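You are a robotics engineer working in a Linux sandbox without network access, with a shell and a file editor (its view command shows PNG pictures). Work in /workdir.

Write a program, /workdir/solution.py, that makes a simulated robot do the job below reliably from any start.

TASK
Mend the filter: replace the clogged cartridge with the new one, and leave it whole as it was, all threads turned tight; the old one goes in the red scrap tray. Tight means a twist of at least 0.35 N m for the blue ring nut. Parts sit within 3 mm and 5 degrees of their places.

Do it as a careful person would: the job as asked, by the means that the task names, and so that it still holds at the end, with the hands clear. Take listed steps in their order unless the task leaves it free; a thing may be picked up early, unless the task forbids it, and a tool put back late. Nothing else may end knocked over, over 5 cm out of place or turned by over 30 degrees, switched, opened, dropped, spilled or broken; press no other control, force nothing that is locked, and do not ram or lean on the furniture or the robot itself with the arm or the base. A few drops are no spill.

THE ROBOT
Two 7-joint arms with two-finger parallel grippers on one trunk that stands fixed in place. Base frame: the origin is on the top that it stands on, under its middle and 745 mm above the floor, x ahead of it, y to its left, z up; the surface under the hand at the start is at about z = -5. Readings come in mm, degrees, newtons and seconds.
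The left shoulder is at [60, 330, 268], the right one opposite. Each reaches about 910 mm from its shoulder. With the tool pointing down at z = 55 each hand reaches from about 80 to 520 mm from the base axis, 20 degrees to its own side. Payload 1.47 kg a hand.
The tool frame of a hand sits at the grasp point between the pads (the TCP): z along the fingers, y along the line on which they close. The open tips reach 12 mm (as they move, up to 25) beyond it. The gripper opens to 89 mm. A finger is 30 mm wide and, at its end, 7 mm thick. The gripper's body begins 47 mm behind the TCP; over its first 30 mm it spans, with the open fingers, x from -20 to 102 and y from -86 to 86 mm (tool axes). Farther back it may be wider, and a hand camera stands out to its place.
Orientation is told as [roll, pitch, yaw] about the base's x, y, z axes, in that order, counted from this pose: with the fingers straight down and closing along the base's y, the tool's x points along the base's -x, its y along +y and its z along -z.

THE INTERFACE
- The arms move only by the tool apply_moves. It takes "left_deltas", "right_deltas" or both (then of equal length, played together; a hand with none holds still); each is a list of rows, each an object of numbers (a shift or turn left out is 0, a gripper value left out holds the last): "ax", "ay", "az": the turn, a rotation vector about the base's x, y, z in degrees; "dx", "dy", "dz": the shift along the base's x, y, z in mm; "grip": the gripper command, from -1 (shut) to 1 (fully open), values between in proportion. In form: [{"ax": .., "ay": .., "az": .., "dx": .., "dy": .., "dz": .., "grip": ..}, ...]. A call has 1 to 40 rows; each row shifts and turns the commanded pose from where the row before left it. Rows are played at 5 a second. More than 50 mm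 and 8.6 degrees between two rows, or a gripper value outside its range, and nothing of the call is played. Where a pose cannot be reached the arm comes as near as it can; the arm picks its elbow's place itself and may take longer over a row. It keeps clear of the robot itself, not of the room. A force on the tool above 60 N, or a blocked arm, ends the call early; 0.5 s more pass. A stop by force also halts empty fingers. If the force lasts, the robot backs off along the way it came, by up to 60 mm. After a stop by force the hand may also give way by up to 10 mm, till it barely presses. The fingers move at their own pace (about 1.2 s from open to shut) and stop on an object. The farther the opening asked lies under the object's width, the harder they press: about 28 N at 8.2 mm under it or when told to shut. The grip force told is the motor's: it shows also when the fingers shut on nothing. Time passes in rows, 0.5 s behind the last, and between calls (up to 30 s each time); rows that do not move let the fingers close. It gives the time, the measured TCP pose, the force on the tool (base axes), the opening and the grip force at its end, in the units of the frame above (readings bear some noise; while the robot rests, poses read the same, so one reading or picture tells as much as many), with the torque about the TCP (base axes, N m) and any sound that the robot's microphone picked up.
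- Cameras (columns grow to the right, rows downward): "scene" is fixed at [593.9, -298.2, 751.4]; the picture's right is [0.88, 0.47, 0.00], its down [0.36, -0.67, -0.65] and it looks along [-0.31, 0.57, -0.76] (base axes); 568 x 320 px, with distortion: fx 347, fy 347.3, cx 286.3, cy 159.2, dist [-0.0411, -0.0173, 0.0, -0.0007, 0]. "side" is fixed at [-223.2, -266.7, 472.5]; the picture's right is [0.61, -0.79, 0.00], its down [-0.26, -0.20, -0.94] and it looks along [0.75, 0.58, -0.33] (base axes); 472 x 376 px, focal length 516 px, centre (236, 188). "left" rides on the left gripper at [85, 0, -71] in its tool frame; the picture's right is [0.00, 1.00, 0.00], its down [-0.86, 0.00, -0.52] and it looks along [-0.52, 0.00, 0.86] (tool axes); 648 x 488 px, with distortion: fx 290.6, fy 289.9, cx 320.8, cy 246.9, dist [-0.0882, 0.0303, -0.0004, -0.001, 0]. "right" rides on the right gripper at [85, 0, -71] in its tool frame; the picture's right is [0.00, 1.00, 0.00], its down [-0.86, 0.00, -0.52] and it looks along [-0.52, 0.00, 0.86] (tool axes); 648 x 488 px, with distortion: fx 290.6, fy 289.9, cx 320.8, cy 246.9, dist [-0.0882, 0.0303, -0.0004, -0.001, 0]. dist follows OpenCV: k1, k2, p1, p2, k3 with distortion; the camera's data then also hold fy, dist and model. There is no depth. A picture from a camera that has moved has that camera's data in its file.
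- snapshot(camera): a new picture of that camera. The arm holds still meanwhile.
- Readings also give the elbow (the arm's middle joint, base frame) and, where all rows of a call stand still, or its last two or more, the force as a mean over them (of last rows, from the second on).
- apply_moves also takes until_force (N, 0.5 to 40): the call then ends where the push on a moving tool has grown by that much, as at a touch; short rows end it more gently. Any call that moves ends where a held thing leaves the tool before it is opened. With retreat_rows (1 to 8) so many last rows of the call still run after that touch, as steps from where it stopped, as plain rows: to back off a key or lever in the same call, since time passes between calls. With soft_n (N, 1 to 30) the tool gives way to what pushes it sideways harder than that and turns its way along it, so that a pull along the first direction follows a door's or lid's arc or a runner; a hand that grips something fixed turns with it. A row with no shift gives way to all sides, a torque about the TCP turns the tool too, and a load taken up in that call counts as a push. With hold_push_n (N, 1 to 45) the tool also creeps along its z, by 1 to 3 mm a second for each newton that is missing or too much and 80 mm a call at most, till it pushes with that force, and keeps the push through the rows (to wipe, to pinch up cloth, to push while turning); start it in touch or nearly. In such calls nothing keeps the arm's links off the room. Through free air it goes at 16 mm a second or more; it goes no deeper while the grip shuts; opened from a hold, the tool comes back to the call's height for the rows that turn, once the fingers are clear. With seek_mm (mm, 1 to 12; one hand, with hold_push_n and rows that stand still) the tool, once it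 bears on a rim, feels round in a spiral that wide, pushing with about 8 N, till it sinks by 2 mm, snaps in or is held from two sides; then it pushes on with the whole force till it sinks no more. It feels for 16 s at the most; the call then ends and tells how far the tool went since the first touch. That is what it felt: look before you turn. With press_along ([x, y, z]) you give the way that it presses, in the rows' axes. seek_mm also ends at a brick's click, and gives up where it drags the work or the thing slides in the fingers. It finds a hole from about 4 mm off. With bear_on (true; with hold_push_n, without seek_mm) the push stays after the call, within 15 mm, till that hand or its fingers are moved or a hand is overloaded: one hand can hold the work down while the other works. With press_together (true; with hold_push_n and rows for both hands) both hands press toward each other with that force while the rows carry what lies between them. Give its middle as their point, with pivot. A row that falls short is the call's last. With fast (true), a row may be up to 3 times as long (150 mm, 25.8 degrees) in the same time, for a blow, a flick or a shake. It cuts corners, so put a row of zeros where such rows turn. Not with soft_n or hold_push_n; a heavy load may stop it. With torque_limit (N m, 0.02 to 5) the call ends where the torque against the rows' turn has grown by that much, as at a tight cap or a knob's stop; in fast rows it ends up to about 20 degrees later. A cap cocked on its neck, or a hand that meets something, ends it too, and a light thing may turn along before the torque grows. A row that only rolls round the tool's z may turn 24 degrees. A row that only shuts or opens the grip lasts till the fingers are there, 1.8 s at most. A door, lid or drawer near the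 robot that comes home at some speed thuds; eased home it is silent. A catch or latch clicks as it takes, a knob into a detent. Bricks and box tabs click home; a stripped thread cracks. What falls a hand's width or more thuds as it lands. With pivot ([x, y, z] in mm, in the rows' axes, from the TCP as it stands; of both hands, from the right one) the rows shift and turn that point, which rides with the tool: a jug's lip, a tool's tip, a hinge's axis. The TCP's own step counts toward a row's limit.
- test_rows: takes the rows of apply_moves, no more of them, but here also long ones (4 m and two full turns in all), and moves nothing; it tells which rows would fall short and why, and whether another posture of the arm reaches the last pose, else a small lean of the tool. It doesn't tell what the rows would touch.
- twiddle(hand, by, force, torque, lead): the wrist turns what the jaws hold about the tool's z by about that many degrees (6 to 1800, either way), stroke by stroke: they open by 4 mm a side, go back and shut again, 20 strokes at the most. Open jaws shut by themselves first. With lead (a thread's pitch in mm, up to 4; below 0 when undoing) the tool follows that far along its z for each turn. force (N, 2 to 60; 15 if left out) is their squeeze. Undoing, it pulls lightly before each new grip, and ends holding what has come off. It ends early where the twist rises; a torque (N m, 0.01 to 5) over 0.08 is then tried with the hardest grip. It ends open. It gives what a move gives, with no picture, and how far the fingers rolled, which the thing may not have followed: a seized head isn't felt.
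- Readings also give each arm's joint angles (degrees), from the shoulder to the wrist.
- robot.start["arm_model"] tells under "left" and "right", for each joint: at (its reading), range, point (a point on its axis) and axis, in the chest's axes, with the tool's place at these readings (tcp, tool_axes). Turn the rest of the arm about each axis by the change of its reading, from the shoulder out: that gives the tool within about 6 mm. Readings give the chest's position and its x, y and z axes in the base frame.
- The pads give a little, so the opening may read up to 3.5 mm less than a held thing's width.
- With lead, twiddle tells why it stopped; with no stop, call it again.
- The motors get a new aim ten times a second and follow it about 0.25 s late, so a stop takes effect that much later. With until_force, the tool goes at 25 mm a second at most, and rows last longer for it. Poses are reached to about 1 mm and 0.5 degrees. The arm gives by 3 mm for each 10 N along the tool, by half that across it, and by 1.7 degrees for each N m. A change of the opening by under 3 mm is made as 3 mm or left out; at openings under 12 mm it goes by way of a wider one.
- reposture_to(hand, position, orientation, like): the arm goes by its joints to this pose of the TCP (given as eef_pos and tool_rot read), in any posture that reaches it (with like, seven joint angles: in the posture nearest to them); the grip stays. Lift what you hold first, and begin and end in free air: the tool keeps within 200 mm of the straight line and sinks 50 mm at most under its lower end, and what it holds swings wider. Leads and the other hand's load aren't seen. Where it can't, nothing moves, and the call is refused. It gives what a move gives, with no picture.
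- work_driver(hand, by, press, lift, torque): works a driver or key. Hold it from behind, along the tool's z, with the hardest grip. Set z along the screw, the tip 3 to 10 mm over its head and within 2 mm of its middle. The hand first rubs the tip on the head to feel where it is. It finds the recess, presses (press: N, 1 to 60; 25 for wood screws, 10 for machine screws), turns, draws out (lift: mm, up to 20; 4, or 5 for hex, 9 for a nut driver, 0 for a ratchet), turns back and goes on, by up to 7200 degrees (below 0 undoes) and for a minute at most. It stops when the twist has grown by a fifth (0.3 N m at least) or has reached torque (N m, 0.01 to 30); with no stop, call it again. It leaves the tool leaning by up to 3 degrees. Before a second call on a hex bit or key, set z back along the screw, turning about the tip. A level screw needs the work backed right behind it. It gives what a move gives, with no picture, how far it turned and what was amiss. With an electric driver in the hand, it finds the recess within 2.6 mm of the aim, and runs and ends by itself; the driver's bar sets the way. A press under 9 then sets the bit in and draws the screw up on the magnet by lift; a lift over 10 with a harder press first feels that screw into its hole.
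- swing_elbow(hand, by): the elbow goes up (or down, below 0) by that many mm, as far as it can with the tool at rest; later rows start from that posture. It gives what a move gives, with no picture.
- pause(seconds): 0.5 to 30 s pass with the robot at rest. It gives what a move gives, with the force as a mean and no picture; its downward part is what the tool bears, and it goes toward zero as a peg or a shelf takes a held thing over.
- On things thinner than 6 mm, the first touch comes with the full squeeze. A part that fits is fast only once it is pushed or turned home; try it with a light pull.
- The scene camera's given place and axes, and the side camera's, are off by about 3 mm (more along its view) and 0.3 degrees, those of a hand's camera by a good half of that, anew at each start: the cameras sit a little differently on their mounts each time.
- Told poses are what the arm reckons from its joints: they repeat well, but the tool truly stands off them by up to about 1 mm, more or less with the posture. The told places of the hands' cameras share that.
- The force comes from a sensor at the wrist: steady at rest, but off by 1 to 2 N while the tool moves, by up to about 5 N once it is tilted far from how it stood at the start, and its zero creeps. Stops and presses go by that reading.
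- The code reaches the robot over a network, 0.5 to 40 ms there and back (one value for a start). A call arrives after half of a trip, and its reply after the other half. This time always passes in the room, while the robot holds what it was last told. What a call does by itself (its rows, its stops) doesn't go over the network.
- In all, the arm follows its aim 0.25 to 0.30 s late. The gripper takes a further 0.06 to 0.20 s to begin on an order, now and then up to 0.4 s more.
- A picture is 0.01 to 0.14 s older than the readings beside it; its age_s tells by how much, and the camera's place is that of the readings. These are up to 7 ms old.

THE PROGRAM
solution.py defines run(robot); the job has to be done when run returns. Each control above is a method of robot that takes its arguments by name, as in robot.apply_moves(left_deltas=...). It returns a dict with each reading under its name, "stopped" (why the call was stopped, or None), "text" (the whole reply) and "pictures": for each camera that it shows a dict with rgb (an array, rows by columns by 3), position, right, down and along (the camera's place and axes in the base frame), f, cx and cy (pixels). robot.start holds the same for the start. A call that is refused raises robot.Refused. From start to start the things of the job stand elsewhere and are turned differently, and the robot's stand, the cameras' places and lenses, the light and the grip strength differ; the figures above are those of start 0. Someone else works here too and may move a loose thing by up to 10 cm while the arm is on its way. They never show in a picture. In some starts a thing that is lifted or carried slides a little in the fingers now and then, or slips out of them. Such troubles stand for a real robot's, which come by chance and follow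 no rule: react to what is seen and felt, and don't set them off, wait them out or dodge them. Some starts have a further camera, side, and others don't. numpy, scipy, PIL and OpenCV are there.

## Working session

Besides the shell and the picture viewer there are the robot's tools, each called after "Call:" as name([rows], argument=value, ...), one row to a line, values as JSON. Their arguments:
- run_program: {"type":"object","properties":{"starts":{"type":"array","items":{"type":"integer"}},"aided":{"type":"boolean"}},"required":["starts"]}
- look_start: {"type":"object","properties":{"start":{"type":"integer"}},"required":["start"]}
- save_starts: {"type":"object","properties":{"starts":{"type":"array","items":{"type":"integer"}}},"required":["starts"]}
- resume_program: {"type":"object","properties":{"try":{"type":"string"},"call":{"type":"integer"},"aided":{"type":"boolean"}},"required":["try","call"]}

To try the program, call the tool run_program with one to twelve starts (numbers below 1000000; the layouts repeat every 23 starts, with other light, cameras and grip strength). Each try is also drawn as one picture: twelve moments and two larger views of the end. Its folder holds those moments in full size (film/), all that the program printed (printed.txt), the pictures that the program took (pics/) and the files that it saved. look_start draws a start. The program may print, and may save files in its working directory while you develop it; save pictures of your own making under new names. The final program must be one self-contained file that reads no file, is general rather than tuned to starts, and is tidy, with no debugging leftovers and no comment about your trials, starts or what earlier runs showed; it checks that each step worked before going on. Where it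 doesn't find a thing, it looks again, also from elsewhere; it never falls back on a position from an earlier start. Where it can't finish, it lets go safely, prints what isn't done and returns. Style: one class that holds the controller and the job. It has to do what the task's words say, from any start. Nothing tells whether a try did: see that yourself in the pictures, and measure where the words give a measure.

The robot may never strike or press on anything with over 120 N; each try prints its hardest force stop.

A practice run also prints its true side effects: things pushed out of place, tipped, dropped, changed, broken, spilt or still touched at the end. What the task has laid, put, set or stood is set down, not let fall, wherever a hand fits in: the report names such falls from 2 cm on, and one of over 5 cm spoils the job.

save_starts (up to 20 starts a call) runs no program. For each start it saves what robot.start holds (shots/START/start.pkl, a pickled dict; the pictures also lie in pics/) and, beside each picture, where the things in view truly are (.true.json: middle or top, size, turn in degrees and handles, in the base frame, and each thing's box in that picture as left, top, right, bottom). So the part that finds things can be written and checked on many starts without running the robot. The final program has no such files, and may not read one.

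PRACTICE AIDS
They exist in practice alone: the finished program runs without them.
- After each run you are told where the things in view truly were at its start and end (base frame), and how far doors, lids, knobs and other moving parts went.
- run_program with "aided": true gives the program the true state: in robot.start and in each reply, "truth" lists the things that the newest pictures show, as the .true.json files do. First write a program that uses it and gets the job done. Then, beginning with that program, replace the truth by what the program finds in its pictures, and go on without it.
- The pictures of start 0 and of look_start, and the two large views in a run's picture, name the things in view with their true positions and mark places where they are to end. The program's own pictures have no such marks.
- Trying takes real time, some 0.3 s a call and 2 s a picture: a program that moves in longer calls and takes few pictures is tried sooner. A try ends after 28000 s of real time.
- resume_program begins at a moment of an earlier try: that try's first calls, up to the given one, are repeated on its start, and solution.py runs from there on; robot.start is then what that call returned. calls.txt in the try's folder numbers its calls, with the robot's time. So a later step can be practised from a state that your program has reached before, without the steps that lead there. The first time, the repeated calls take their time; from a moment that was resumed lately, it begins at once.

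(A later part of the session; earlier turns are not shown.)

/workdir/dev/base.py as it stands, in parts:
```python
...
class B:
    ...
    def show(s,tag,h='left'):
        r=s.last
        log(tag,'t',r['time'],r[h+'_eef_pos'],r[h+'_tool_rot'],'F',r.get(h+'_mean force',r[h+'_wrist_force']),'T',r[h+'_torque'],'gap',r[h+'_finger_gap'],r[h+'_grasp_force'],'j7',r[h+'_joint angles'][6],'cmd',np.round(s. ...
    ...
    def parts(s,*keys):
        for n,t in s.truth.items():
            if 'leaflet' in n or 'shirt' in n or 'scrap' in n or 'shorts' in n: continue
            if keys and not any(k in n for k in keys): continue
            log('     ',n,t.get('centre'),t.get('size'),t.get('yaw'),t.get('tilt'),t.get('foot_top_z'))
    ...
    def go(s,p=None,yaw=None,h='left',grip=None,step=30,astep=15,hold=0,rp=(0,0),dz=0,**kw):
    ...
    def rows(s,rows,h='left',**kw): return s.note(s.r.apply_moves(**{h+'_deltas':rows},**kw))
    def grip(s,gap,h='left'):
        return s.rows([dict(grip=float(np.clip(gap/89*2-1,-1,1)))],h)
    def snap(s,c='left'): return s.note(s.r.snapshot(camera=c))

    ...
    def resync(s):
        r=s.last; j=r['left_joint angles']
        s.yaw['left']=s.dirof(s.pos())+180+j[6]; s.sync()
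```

```bash
cd /workdir; cat dev/e7.py; cat dev/ll.sh; cat dev/mont.py; nproc; free -g
```

```text
import json
def run(robot):
    t0=time.time()
    b=B(robot); T=lambda n:b.truth[n]
    C=lambda n:np.array(T(n)['centre'])
    shots=[]
    def xy(p,z): return np.array([p[0],p[1],z])
    def look(tag,c='left'):
        r=b.snap(c); b.show(tag); b.parts('nut','dome','seal','cartridge','limescale')
        p=r['pictures'][c]; q=dict(p); q['rgb']=cv2.imencode('.png',p['rgb'][...,::-1])[1]
        shots.append(dict(tag=tag,cam=c,pic=q,truth=r.get('truth'),read={k:v for k,v in b.last.items() if k.startswith(('left','right','time'))}))
    try: job(robot,b,T,C,xy,look)
    finally: pickle.dump(shots,open('shots.pkl','wb'))
    print(time.time()-t0)
def job(robot,b,T,C,xy,look):
    NUT,DOME,SEAL,OLD,NEW='blue ring nut','white filter dome','black seal disc','clogged cartridge','new cartridge'
    b.go(dz=420-b.pos('right')[2],h='right'); 
    b.note(robot.reposture_to(hand='right',position=[260,-420,420],orientation=[0,0,30],like=[-25,-30,0,130,0,80,125])); b.sync('right'); log(b.last['right_joint angles'])
    b.go(dz=420-b.pos()[2])
    b.repost([265,150,450],-130); look('survey')
    s=T(OLD)['size'][2]/110
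    z0,zh=T('limescale filter')['foot_top_z']
    N=C(NUT); D=b.dirof(N); Y=D+90
    a=np.radians(T('limescale filter')['yaw']+90); u=np.array([np.cos(a),np.sin(a),0]); v=np.array([-u[1],u[0],0])
    base=np.array([60,330,0.]); ub=min((base-N)@u,-N@u)
    spots=[]
    cands=[xy(N+u*i+v*j,0) for i in np.arange(ub+20,-60,10) for j in range(-200,300,10)]
    cands.sort(key=lambda p:np.linalg.norm(p[:2]-N[:2]))
    for p in cands:
        d=lambda q:np.linalg.norm(p[:2]-np.array(q)[:2])
        if d(base)>205 and d([0,0])>190 and d(N)>165 and d(C(NEW))>150 and d(T('filter scrap')['top'])>160 and all(d(q)>85 for q in spots): spots.append(p)
    spots=dict(zip((NUT,DOME,SEAL),spots)); log(spots)
    top=zh+95
    b.go(xy(N,top+60),Y); look('far filter')
    for j in (100,0,-100):
        b.go(xy(N,top-10),D+180+j); look('calib')
    N=C(NUT)
    zn=T(NUT)['foot_top_z'][0]+tips(52*s)+1.5
    b.go(xy(N,zn),Y,step=15,hold=2); b.grip(0); b.show('grip nut')
    for k in range(3):
        r=b.note(robot.twiddle(hand='left',by=-1800,force=28,lead=-2)); b.resync(); b.show('twiddle')
        if r['left_grasp_force']>5: break
    b.go(dz=55,step=10,until_force=8); look('held nut')
    def park(n,ztcp):
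        p=spots[n]
        b.go(xy(p,b.cmd['left'][2]),b.dirof(p)+90); look('over spot')
        b.go(xy(p,ztcp+10)); b.go(dz=-16,step=2,until_force=4); b.show('down'); 
        g=b.last['left_finger_gap']; b.grip(g+20); b.go(dz=60,grip=89); look('parked '+n); b.go(xy(p,top))
    def pick(n,dz,gap,tag):
        p=C(n); b.go(xy(p,b.cmd['left'][2]),b.dirof(p)+90,grip=89); look('far '+tag); 
        p=C(n); b.go(xy(p,T(n)['foot_top_z'][0]+dz+50),b.dirof(p)+90); look('near '+tag); p=C(n)
        b.go(xy(p,T(n)['foot_top_z'][0]+dz),step=10,hold=2,grip=gap+25); b.grip(0); b.show('grip '+tag)
    park(NUT,z0+tips(52*s)+1.5)
    pick(DOME,8*s+24.5,33,'dome on filter'); b.go(xy(b.cmd['left'],top),step=10,until_force=8); look('held dome')
    park(DOME,z0+8*s+24.5)
    pick(SEAL,5*s+25.5,24,'seal on filter'); b.go(dz=110,step=10,until_force=10); look('held seal+old')
    H=np.array([340,130,420.]); a=70; uu=np.array([np.cos(np.radians(a)),np.sin(np.radians(a)),0]); G=H-[0,0,68]
    def swing(deg):
        p=b.pos('right'); n=int(abs(deg)/4); rows=[]
        for i in range(n):
            q=Rot.from_euler('z',deg/n,degrees=True).apply(p-[60,-330,0])+[60,-330,0]; rows.append(dict(dx=q[0]-p[0],dy=q[1]-p[1],az=deg/n)); p=q
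        b.rows(rows,'right'); b.show('swing','right')
    def slide(l): b.rows([dict(dx=uu[0]*l/5,dy=uu[1]*l/5)]*5+[{}],'right'); b.show('slide','right')
    b.go(xy(b.cmd['left'],H[2])); b.go(H,a+90,hold=2); look('at H')
    r=b.note(robot.reposture_to(hand='right',position=list(map(float,G-uu*120)),orientation=[0,90,a-180],like=[36,-47,11,165,138,41,-137])); log(r['right_joint angles'])
    look('R pre','right'); slide(120); b.grip(0,'right'); b.show('R','right')
    b.go(dz=20,step=4,hold=2); b.show('pull'); b.go(dz=40,step=8); look('seal off'); look('R holds','right')
    slide(-120); swing(-40)
    park(SEAL,z0+5*s+25.5)
    b.go(xy(b.cmd['left'],H[2]+60)); b.go(H+[0,0,60],a+90); swing(40); slide(120); look('old in right')
    p=C(OLD); b.go(xy(p,T(OLD)['foot_top_z'][0]+89*s+25.5),hold=2,step=10,grip=45); b.grip(0); b.show('grip old')
    b.grip(89,'right'); slide(-120); look('held old')
    b.note(robot.reposture_to(hand='right',position=[260,-420,420],orientation=[0,0,30],like=[-25,-30,0,130,0,80,125]))
    p=T('filter scrap')['top']
    b.go(xy(p,H[2]),b.dirof(p)+90); b.go(xy(p,280)); look('over tray'); p=T('filter scrap')['top']
    b.go(xy(p,p[2]+89*s+25.5+10)); b.go(dz=-16,step=2,until_force=4); b.show('down'); b.grip(40); b.go(dz=60,grip=89); look('scrapped'); b.go(xy(p,top))
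    N=C('limescale filter'); b.go(xy(N,top-30),Y); look('empty housing'); b.go(xy(N,top))
    def fit(n,zfoot,clear,tag):
        b.go(xy(b.cmd['left'],max(top,b.cmd['left'][2]+zh+45-T(n)['foot_top_z'][0])),step=15); 
        back=-25*np.array([np.cos(np.radians(Y)),np.sin(np.radians(Y)),0])
        N=C('limescale filter'); b.go(xy(N-back,b.cmd['left'][2]),Y,hold=2); look('aim '+tag)
        off=C(n)-b.pos(); foot=T(n)['foot_top_z'][0]-b.pos()[2]; N=C('limescale filter'); log('off',off)
        goal=xy(N-off*0.5,zh+clear+6-foot)
        b.go(goal,hold=2,step=15)
        for i in range(2):
            e=goal-b.pos(); e[2]=0
            b.go(b.cmd['left'][:3]+e+[0,0,-1],hold=2); b.show('trim')
        look('hover '+tag)
        b.go(xy(b.cmd['left'],zfoot-foot-5),step=3,until_force=5); b.show('down'); log('left to go',b.pos()[2]+foot-zfoot)
        return zfoot-foot
    pick(NEW,89*s+25.5,14,'new'); z=fit(NEW,zh-84*s,0,'new'); b.grip(40); b.go(dz=50,grip=89); look('fitted new'); b.go(xy(b.cmd['left'],top))
    pick(SEAL,5*s+25.5,24,'seal'); z=fit(SEAL,zh,26*s,'seal'); look('seal touches')
    for i in range(5):
        b.go(xy(b.cmd['left'],z-8),step=2,until_force=12); b.show('push'); log('left to go',b.pos()[2]-z)
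        if b.pos()[2]-z<1.5: break
    b.grip(50); b.go(dz=50,grip=89); look('fitted seal'); b.go(xy(b.cmd['left'],top))
    pick(DOME,8*s+24.5,33,'dome'); z=fit(DOME,zh+4*s,26*s,'dome'); b.grip(60); b.go(dz=50,grip=89); look('fitted dome'); b.go(xy(b.cmd['left'],top))
    pick(NUT,tips(52*s)+1.5,54,'nut'); z=fit(NUT,zh-9*s,36*s,'nut'); look('nut on')
    for k in range(3):
        r=b.note(robot.twiddle(hand='left',by=1800,force=20,lead=2,torque=0.5)); b.resync(); b.show('twiddle'); look('twiddled')
        if r['stopped'] or 'stopped' in r['text']: break
    b.go(None,Y+90); b.grip(0)
    for i in range(6):
        r=b.go(None,b.cmd['left'][5]-1.5,hold=2); b.show('check')
        if abs(r['left_torque'][2])>0.55: break
    b.grip(89); b.go(dz=60); look('done')
# ll.sh run from_regex nlines part_regex
awk -v a="$2" -v p="$4" '$0~a{f=1} f{ if ($0 ~ /^      /) {if ($0~p) print} else print}' runs/$1/log.txt | sed 's/ T \[[^]]*, \([^],]*\)\]/ Tz \1/; s/ j7 [-0-9.]*//; s/ cmd \[[^]]*\]//; s/\[[0-9.]*, [0-9.]*, [0-9.]*\] \(-\?[0-9.]* [0-9]* \[\)/\1/; s/\.0\b//g' | cut -c1-150 | head -$3
import sys, cv2, numpy as np
# usage: mont.py out cols scale x0,y0,x1,y1 files...
out,cols,sc,crop=sys.argv[1],int(sys.argv[2]),float(sys.argv[3]),sys.argv[4]
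ims=[]
for f in sys.argv[5:]:
    im=cv2.imread(f)
    if crop!='-':
        x0,y0,x1,y1=map(int,crop.split(',')); im=im[y0:y1,x0:x1]
    im=cv2.resize(im,None,fx=sc,fy=sc,interpolation=cv2.INTER_CUBIC if sc>1 else cv2.INTER_AREA)
    lab='/'.join(f.split('/')[1:2]+f.split('/')[-1:]).replace('.png','')
    cv2.putText(im,lab,(3,14),0,0.45,(0,0,0),3); cv2.putText(im,lab,(3,14),0,0.45,(0,255,255),1)
    ims.append(im)
H=max(i.shape[0] for i in ims); W=max(i.shape[1] for i in ims)
ims=[cv2.copyMakeBorder(i,0,H-i.shape[0],0,W-i.shape[1],0) for i in ims]
while len(ims)%cols: ims.append(ims[0]*0)
cv2.imwrite(out,np.vstack([np.hstack(ims[i:i+cols]) for i in range(0,len(ims),cols)]))
2
               total        used        free      shared  buff/cache   available
Mem:               3           0           3           0           0           3
Swap:              0           0           0
```

```bash
cd /workdir; cat runs/010_start0/calls.txt | cut -c1-140 | sed -n 60,130p; bash dev/ll.sh 010_start0 'aim new' 40 'new|limescale'
```

```text
60 182.2 s apply_moves
61 182.2 s snapshot
62 182.3 s snapshot
63 184.0 s apply_moves
64 186.6 s apply_moves
65 190.1 s apply_moves
66 190.1 s snapshot
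67 193.8 s apply_moves
68 195.9 s apply_moves
69 197.2 s apply_moves
70 198.4 s apply_moves
71 198.4 s snapshot
72 199.9 s apply_moves
73 202.5 s apply_moves
74 206.0 s apply_moves
75 208.7 s apply_moves
76 210.5 s apply_moves
77 210.5 s snapshot
78 212.8 s apply_moves
79 214.4 s apply_moves
80 215.9 s apply_moves
81 217.7 s apply_moves
82 217.7 s snapshot
83 223.5 s reposture_to
84 225.8 s apply_moves
85 227.3 s apply_moves
86 227.4 s snapshot
87 229.1 s apply_moves
88 231.3 s apply_moves
89 232.7 s apply_moves
90 233.8 s apply_moves
91 233.8 s snapshot
92 234.8 s apply_moves
93 236.8 s apply_moves
94 236.8 s snapshot
95 237.6 s apply_moves
96 239.3 s apply_moves
97 239.4 s snapshot
98 240.3 s apply_moves
99 240.3 s snapshot
100 242.3 s apply_moves
101 243.6 s apply_moves
102 246.4 s apply_moves
103 248.5 s apply_moves
104 248.5 s snapshot
105 250.3 s apply_moves
106 251.4 s apply_moves
107 252.6 s apply_moves
108 252.6 s snapshot
109 254.3 s apply_moves
110 255.7 s apply_moves
111 257.1 s apply_moves
112 257.1 s snapshot
113 258.3 s apply_moves
114 260.2 s apply_moves
115 260.2 s snapshot
116 261.8 s apply_moves
117 261.8 s snapshot
118 263.8 s apply_moves
119 265.1 s apply_moves
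120 268.3 s apply_moves
121 270.8 s apply_moves
122 270.8 s snapshot
123 272.4 s apply_moves
124 273.5 s apply_moves
125 274.7 s apply_moves
126 274.7 s snapshot
127 275.7 s apply_moves
128 275.7 s snapshot
129 277.4 s apply_moves
130 278.9 s apply_moves
aim new t 248.5 [446.5, 166.7, 272.6] [0.2, 0, 63.7] F [-0.17, 0.67, -1.43] Tz 0 gap 13.9 27.8 
      new cartridge [446, 167, 213] -88 0 [158, 268]
      limescale filter [436, 144, 54] -105 0 [-5, 113]
off [ -0.5   0.3 -59.6]
trim t 251.4 [436, 143.5, 232.9] [-0.1, 0.3, 63.7] F [-0.3, 0.26, -1.21] Tz 0 gap 13.9 28 
trim t 252.6 [436, 143.3, 231.6] [-0.1, 0.3, 63.7] F [-0.14, 0.14, -1.19] Tz -0.01 gap 13.9 27.9 
hover new t 252.6 [436, 143.3, 231.6] [-0.1, 0.3, 63.7] F [-0.14, 0.14, -1.19] Tz -0.01 gap 13.9 27.9 
      new cartridge [436, 144, 172] -88 0 [117, 227]
      limescale filter [436, 144, 54] -105 0 [-5, 113]
down t 254.3 [437.1, 143.8, 221.3] [-0.2, 0.3, 63.7] F [1, -0.7, -2.1] Tz 0 gap 13.9 27.7 ["stopped in row 6 (left hand): the force on the tool change
left to go 77.69999999999999
fitted new t 257.1 [436, 143.6, 271.5] [0.1, -0.1, 63.7] F [-0.1, 0.2, -1] Tz 0 gap 88.4 0 
      new cartridge [436, 144, 162] -88 0 [107, 217]
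      limescale filter [436, 144, 54] -105 0 [-5, 113]
far seal t 260.2 [229, 158.3, 208.5] [-0.1, -0.5, 44.5] F [0.2, 0.4, -0.5] Tz 0 gap 88.4 0 
      new cartridge [436, 144, 162] -88 0 [107, 217]
      limescale filter [436, 144, 54] -105 0 [-5, 113]
near seal t 261.8 [228.8, 158.3, 76.3] [0.2, -0.3, 44.5] F [-1, 0, -1.1] Tz 0 gap 88.4 0.1 
      new cartridge [436, 144, 162] -88 0 [107, 217]
      limescale filter [436, 144, 54] -105 0 [-5, 113]
grip seal t 265.1 [228.9, 158.3, 25.9] [0.2, -0.3, 44.5] F [-0.33, 0.27, -0.67] Tz 0 gap 22.9 28 
aim seal t 270.8 [446.1, 166.7, 208.1] [0.1, -0.3, 63.5] F [0.21, 0.22, -0.75] Tz 0 gap 22.9 28.2 
      new cartridge [465, 136, 149] -88 43 [93, 205]
      limescale filter [436, 144, 54] -105 0 [-5, 113]
off [ -1.1  -0.7 -22.1]
trim t 273.5 [436.3, 144.2, 178] [-0.3, -0.1, 63.4] F [-0.52, -0.2, 4.55] Tz 0 gap 22.9 27.6 
trim t 274.7 [436.5, 144, 178] [-0.2, -0.1, 63.5] F [-1.45, 0.61, 5.34] Tz -0.01 gap 22.9 28 
hover seal t 274.7 [436.5, 144, 178] [-0.2, -0.1, 63.5] F [-1.45, 0.61, 5.34] Tz -0.01 gap 22.9 28 
      new cartridge [480, 120, 130] -109 90 [105, 155]
      limescale filter [436, 144, 54] -105 0 [-5, 113]
down t 275.7 [436.7, 144.4, 177.7] [-0.4, -0.1, 63.4] F [0.3, 0.4, 0] Tz 0 gap 22.9 27.7 ["stopped in row 3 (left hand): the force on the tool changed
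left to go 33.599999999999994
seal touches t 275.7 [436.7, 144.4, 177.7] [-0.4, -0.1, 63.4] F [0.3, 0.4, 0] Tz 0 gap 22.9 27.7 ["stopped in row 3 (left hand): the force on the tool
      new cartridge [481, 120, 130] -109 89 [105, 155]
      limescale filter [436, 144, 54] -105 0 [-5, 113]
push t 277.4 [437, 144.5, 177.9] [0, -0.2, 63.5] F [-0.1, 0.4, 0.3] Tz 0 gap 22.9 27.8 ["stopped in row 6 (left hand): the force on the tool changed b
left to go 33.80000000000001
push t 278.9 [436.2, 144.8, 177.8] [0.1, 0.1, 63.5] F [-0.3, 0.4, 0.2] Tz 0 gap 22.9 27.7 ["stopped in row 5 (left hand): the force on the tool change
left to go 33.70000000000002
push t 280.4 [436.3, 144.9, 177.6] [-0.3, 0, 63.5] F [-0.1, 0.2, -0.3] Tz 0 gap 22.9 27.8 ["stopped in row 5 (left hand): the force on the tool change
```

View /workdir/start0/pics/000_scene.png

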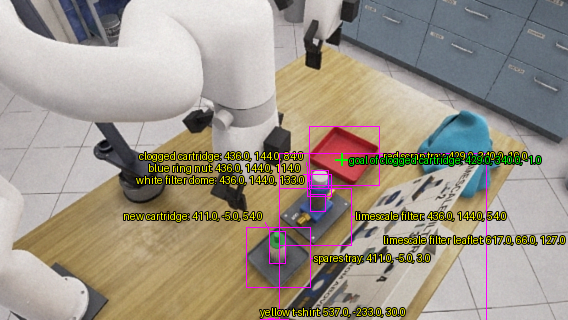

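```bash
cd /workdir; cat > dev/data.py <<'E'
import pickle, cv2, numpy as np, glob
def load(run):
    S=pickle.load(open(f'/workdir/runs/{run}/shots.pkl','rb'))
    for s in S:
        s['pic']=dict(s['pic']); s['pic']['rgb']=cv2.imdecode(s['pic']['rgb'],1)[...,::-1].copy()
        s['T']={t['name']:t for t in (s['truth'] or [])}
    return S
def get(S,tag,i=0): return [s for s in S if s['tag']==tag][i]
def mont(ims,cols,out,sc=1,labels=None):
    o=[]
    for i,im in enumerate(ims):
        im=cv2.resize(np.ascontiguousarray(im[...,::-1]),None,fx=sc,fy=sc,interpolation=cv2.INTER_CUBIC if sc>1 else cv2.INTER_AREA)
        if labels:
            cv2.putText(im,labels[i],(3,14),0,0.45,(0,0,0),3); cv2.putText(im,labels[i],(3,14),0,0.45,(0,255,255),1)
        o.append(im)
    H=max(i.shape[0] for i in o); W=max(i.shape[1] for i in o)
    o=[cv2.copyMakeBorder(i,0,H-i.shape[0],0,W-i.shape[1],0) for i in o]
    while len(o)%cols: o.append(o[0]*0)
    cv2.imwrite(out,np.vstack([np.hstack(o[i:i+cols]) for i in range(0,len(o),cols)]))
E
python3 -c "
import sys; sys.path.insert(0,'dev')
from data import *
S=load('010_start0'); print([s['tag'] for s in S])
tags=['empty housing','near new','aim new','hover new','fitted new','old in right']
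mont([get(S,t)['pic']['rgb'][200:488,170:470] for t in tags],3,'v.png',1.8,tags)
"
```

```text
['survey', 'far filter', 'calib', 'calib', 'calib', 'held nut', 'over spot', 'parked blue ring nut', 'far dome on filter', 'near dome on filter', 'held dome', 'over spot', 'parked white filter dome', 'far seal on filter', 'near seal on filter', 'held seal+old', 'at H', 'R pre', 'seal off', 'R holds', 'over spot', 'parked black seal disc', 'old in right', 'held old', 'over tray', 'scrapped', 'empty housing', 'far new', 'near new', 'aim new', 'hover new', 'fitted new', 'far seal', 'near seal', 'aim seal', 'hover seal', 'seal touches', 'fitted seal', 'far dome', 'near dome', 'aim dome', 'hover dome', 'fitted dome', 'far nut', 'near nut', 'aim nut', 'hover nut', 'nut on', 'twiddled', 'done']
```

View /workdir/v.png

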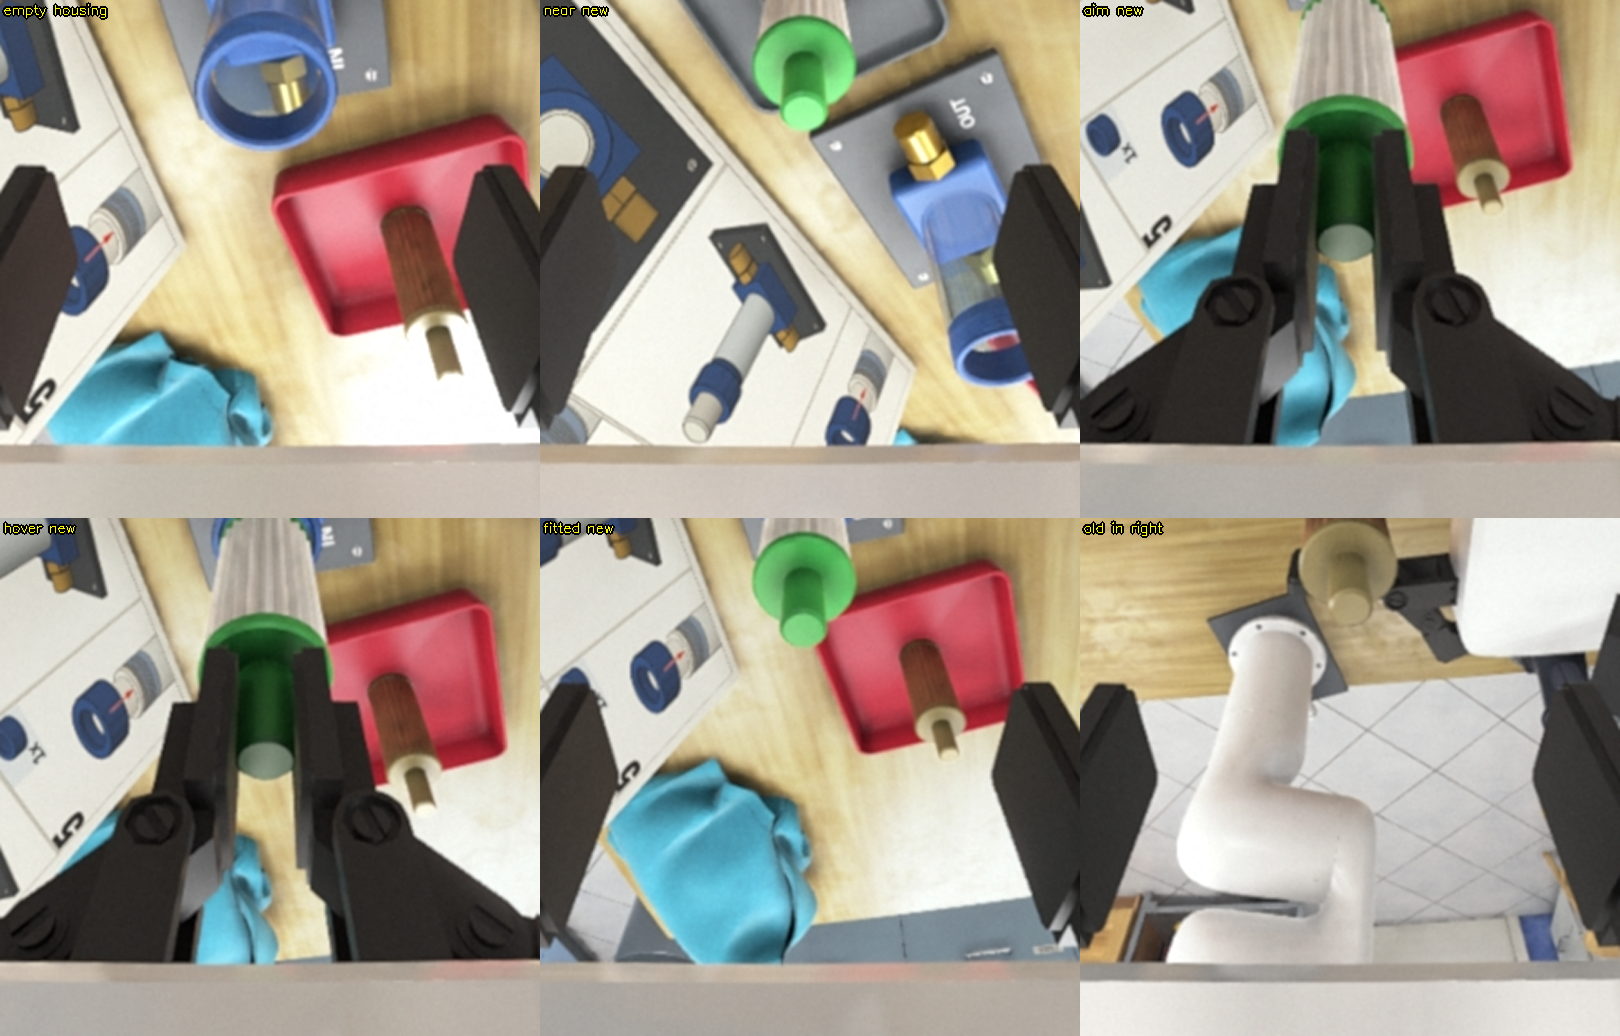

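```bash
cd /workdir; cat > dev/e8.py <<'E'
def run(robot):
    b=B(robot); 
    b.rows([{}]); b.resync(); b.snap(); b.parts('new','limescale'); b.show('start')
    for i in range(14):
        r=b.go(dz=-1.5,hold=2); b.show('step')
        F=r['left_mean force']
        if abs(F[2])>25: break
    b.snap(); b.parts('new','limescale')
    for i in range(14):
        r=b.go(dz=-5,step=2.5,hold=2); b.show('step')
        F=r['left_mean force']
        if abs(F[2])>25: break
    b.snap(); b.parts('new','limescale')
E
cat dev/base.py dev/e8.py > solution.py
```

```text
(no output)
```

Call:
resume_program(try="010_start0", call=108, aided=true)

```text
start 0: the program ran to its end; ended at 288 s after 32 calls; force stops 0; side effects: filter new is still touched; picture: runs/011_start0/film.png
truly, at the start (base frame, mm): new cartridge middle [411.0, -5.0, 54.0], turned -106.0 degrees; white filter dome middle [436.0, 144.0, 133.0], turned -105.0 degrees; blue ring nut middle [436.0, 144.0, 114.0], turned -105.0 degrees; clogged cartridge middle [436.0, 144.0, 84.0], turned -105.0 degrees; filter scrap top [429.0, 340.0, -1.0], turned -98.0 degrees; spares tray middle [411.0, -5.0, 3.0], turned -106.0 degrees; limescale filter leaflet middle [617.0, 66.0, 127.0], turned -103.0 degrees; limescale filter middle [436.0, 144.0, 54.0], turned -105.0 degrees; red scrap tray middle [429.0, 340.0, 10.0], turned -98.0 degrees; yellow t-shirt middle [537.0, -233.0, 30.0], its own corners (two of the hem, then the upper outer ends) [[461.0, -209.0, -4.0], [539.0, -210.0, -4.0], [529.0, -333.0, -4.0], [497.0, -148.0, -2.0]], the middle of its top edge [613.0, -308.0, -4.0], 17% lying open
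truly, at the end (base frame, mm): new cartridge middle [436.0, 144.0, 87.0], turned -88.0 degrees; black seal disc middle [230.0, 158.0, 4.0], turned -123.0 degrees; white filter dome middle [291.0, 225.0, 11.0], turned -102.0 degrees; blue ring nut middle [284.0, 83.0, 5.0], turned 57.0 degrees; clogged cartridge middle [429.0, 341.0, 54.0], turned -77.0 degrees; filter scrap top [429.0, 340.0, -1.0], turned -98.0 degrees; limescale filter middle [436.0, 144.0, 54.0], turned -105.0 degrees; limescale filter leaflet middle [617.0, 66.0, 127.0], turned -103.0 degrees; spares tray middle [411.0, -5.0, 3.0], turned -106.0 degrees; red scrap tray middle [429.0, 340.0, 10.0], turned -98.0 degrees; yellow t-shirt middle [537.0, -233.0, 30.0], its own corners (two of the hem, then the upper outer ends) [[461.0, -209.0, -4.0], [539.0, -210.0, -4.0], [529.0, -333.0, -4.0], [497.0, -148.0, -2.0]], the middle of its top edge [613.0, -308.0, -4.0], 17% lying open
```

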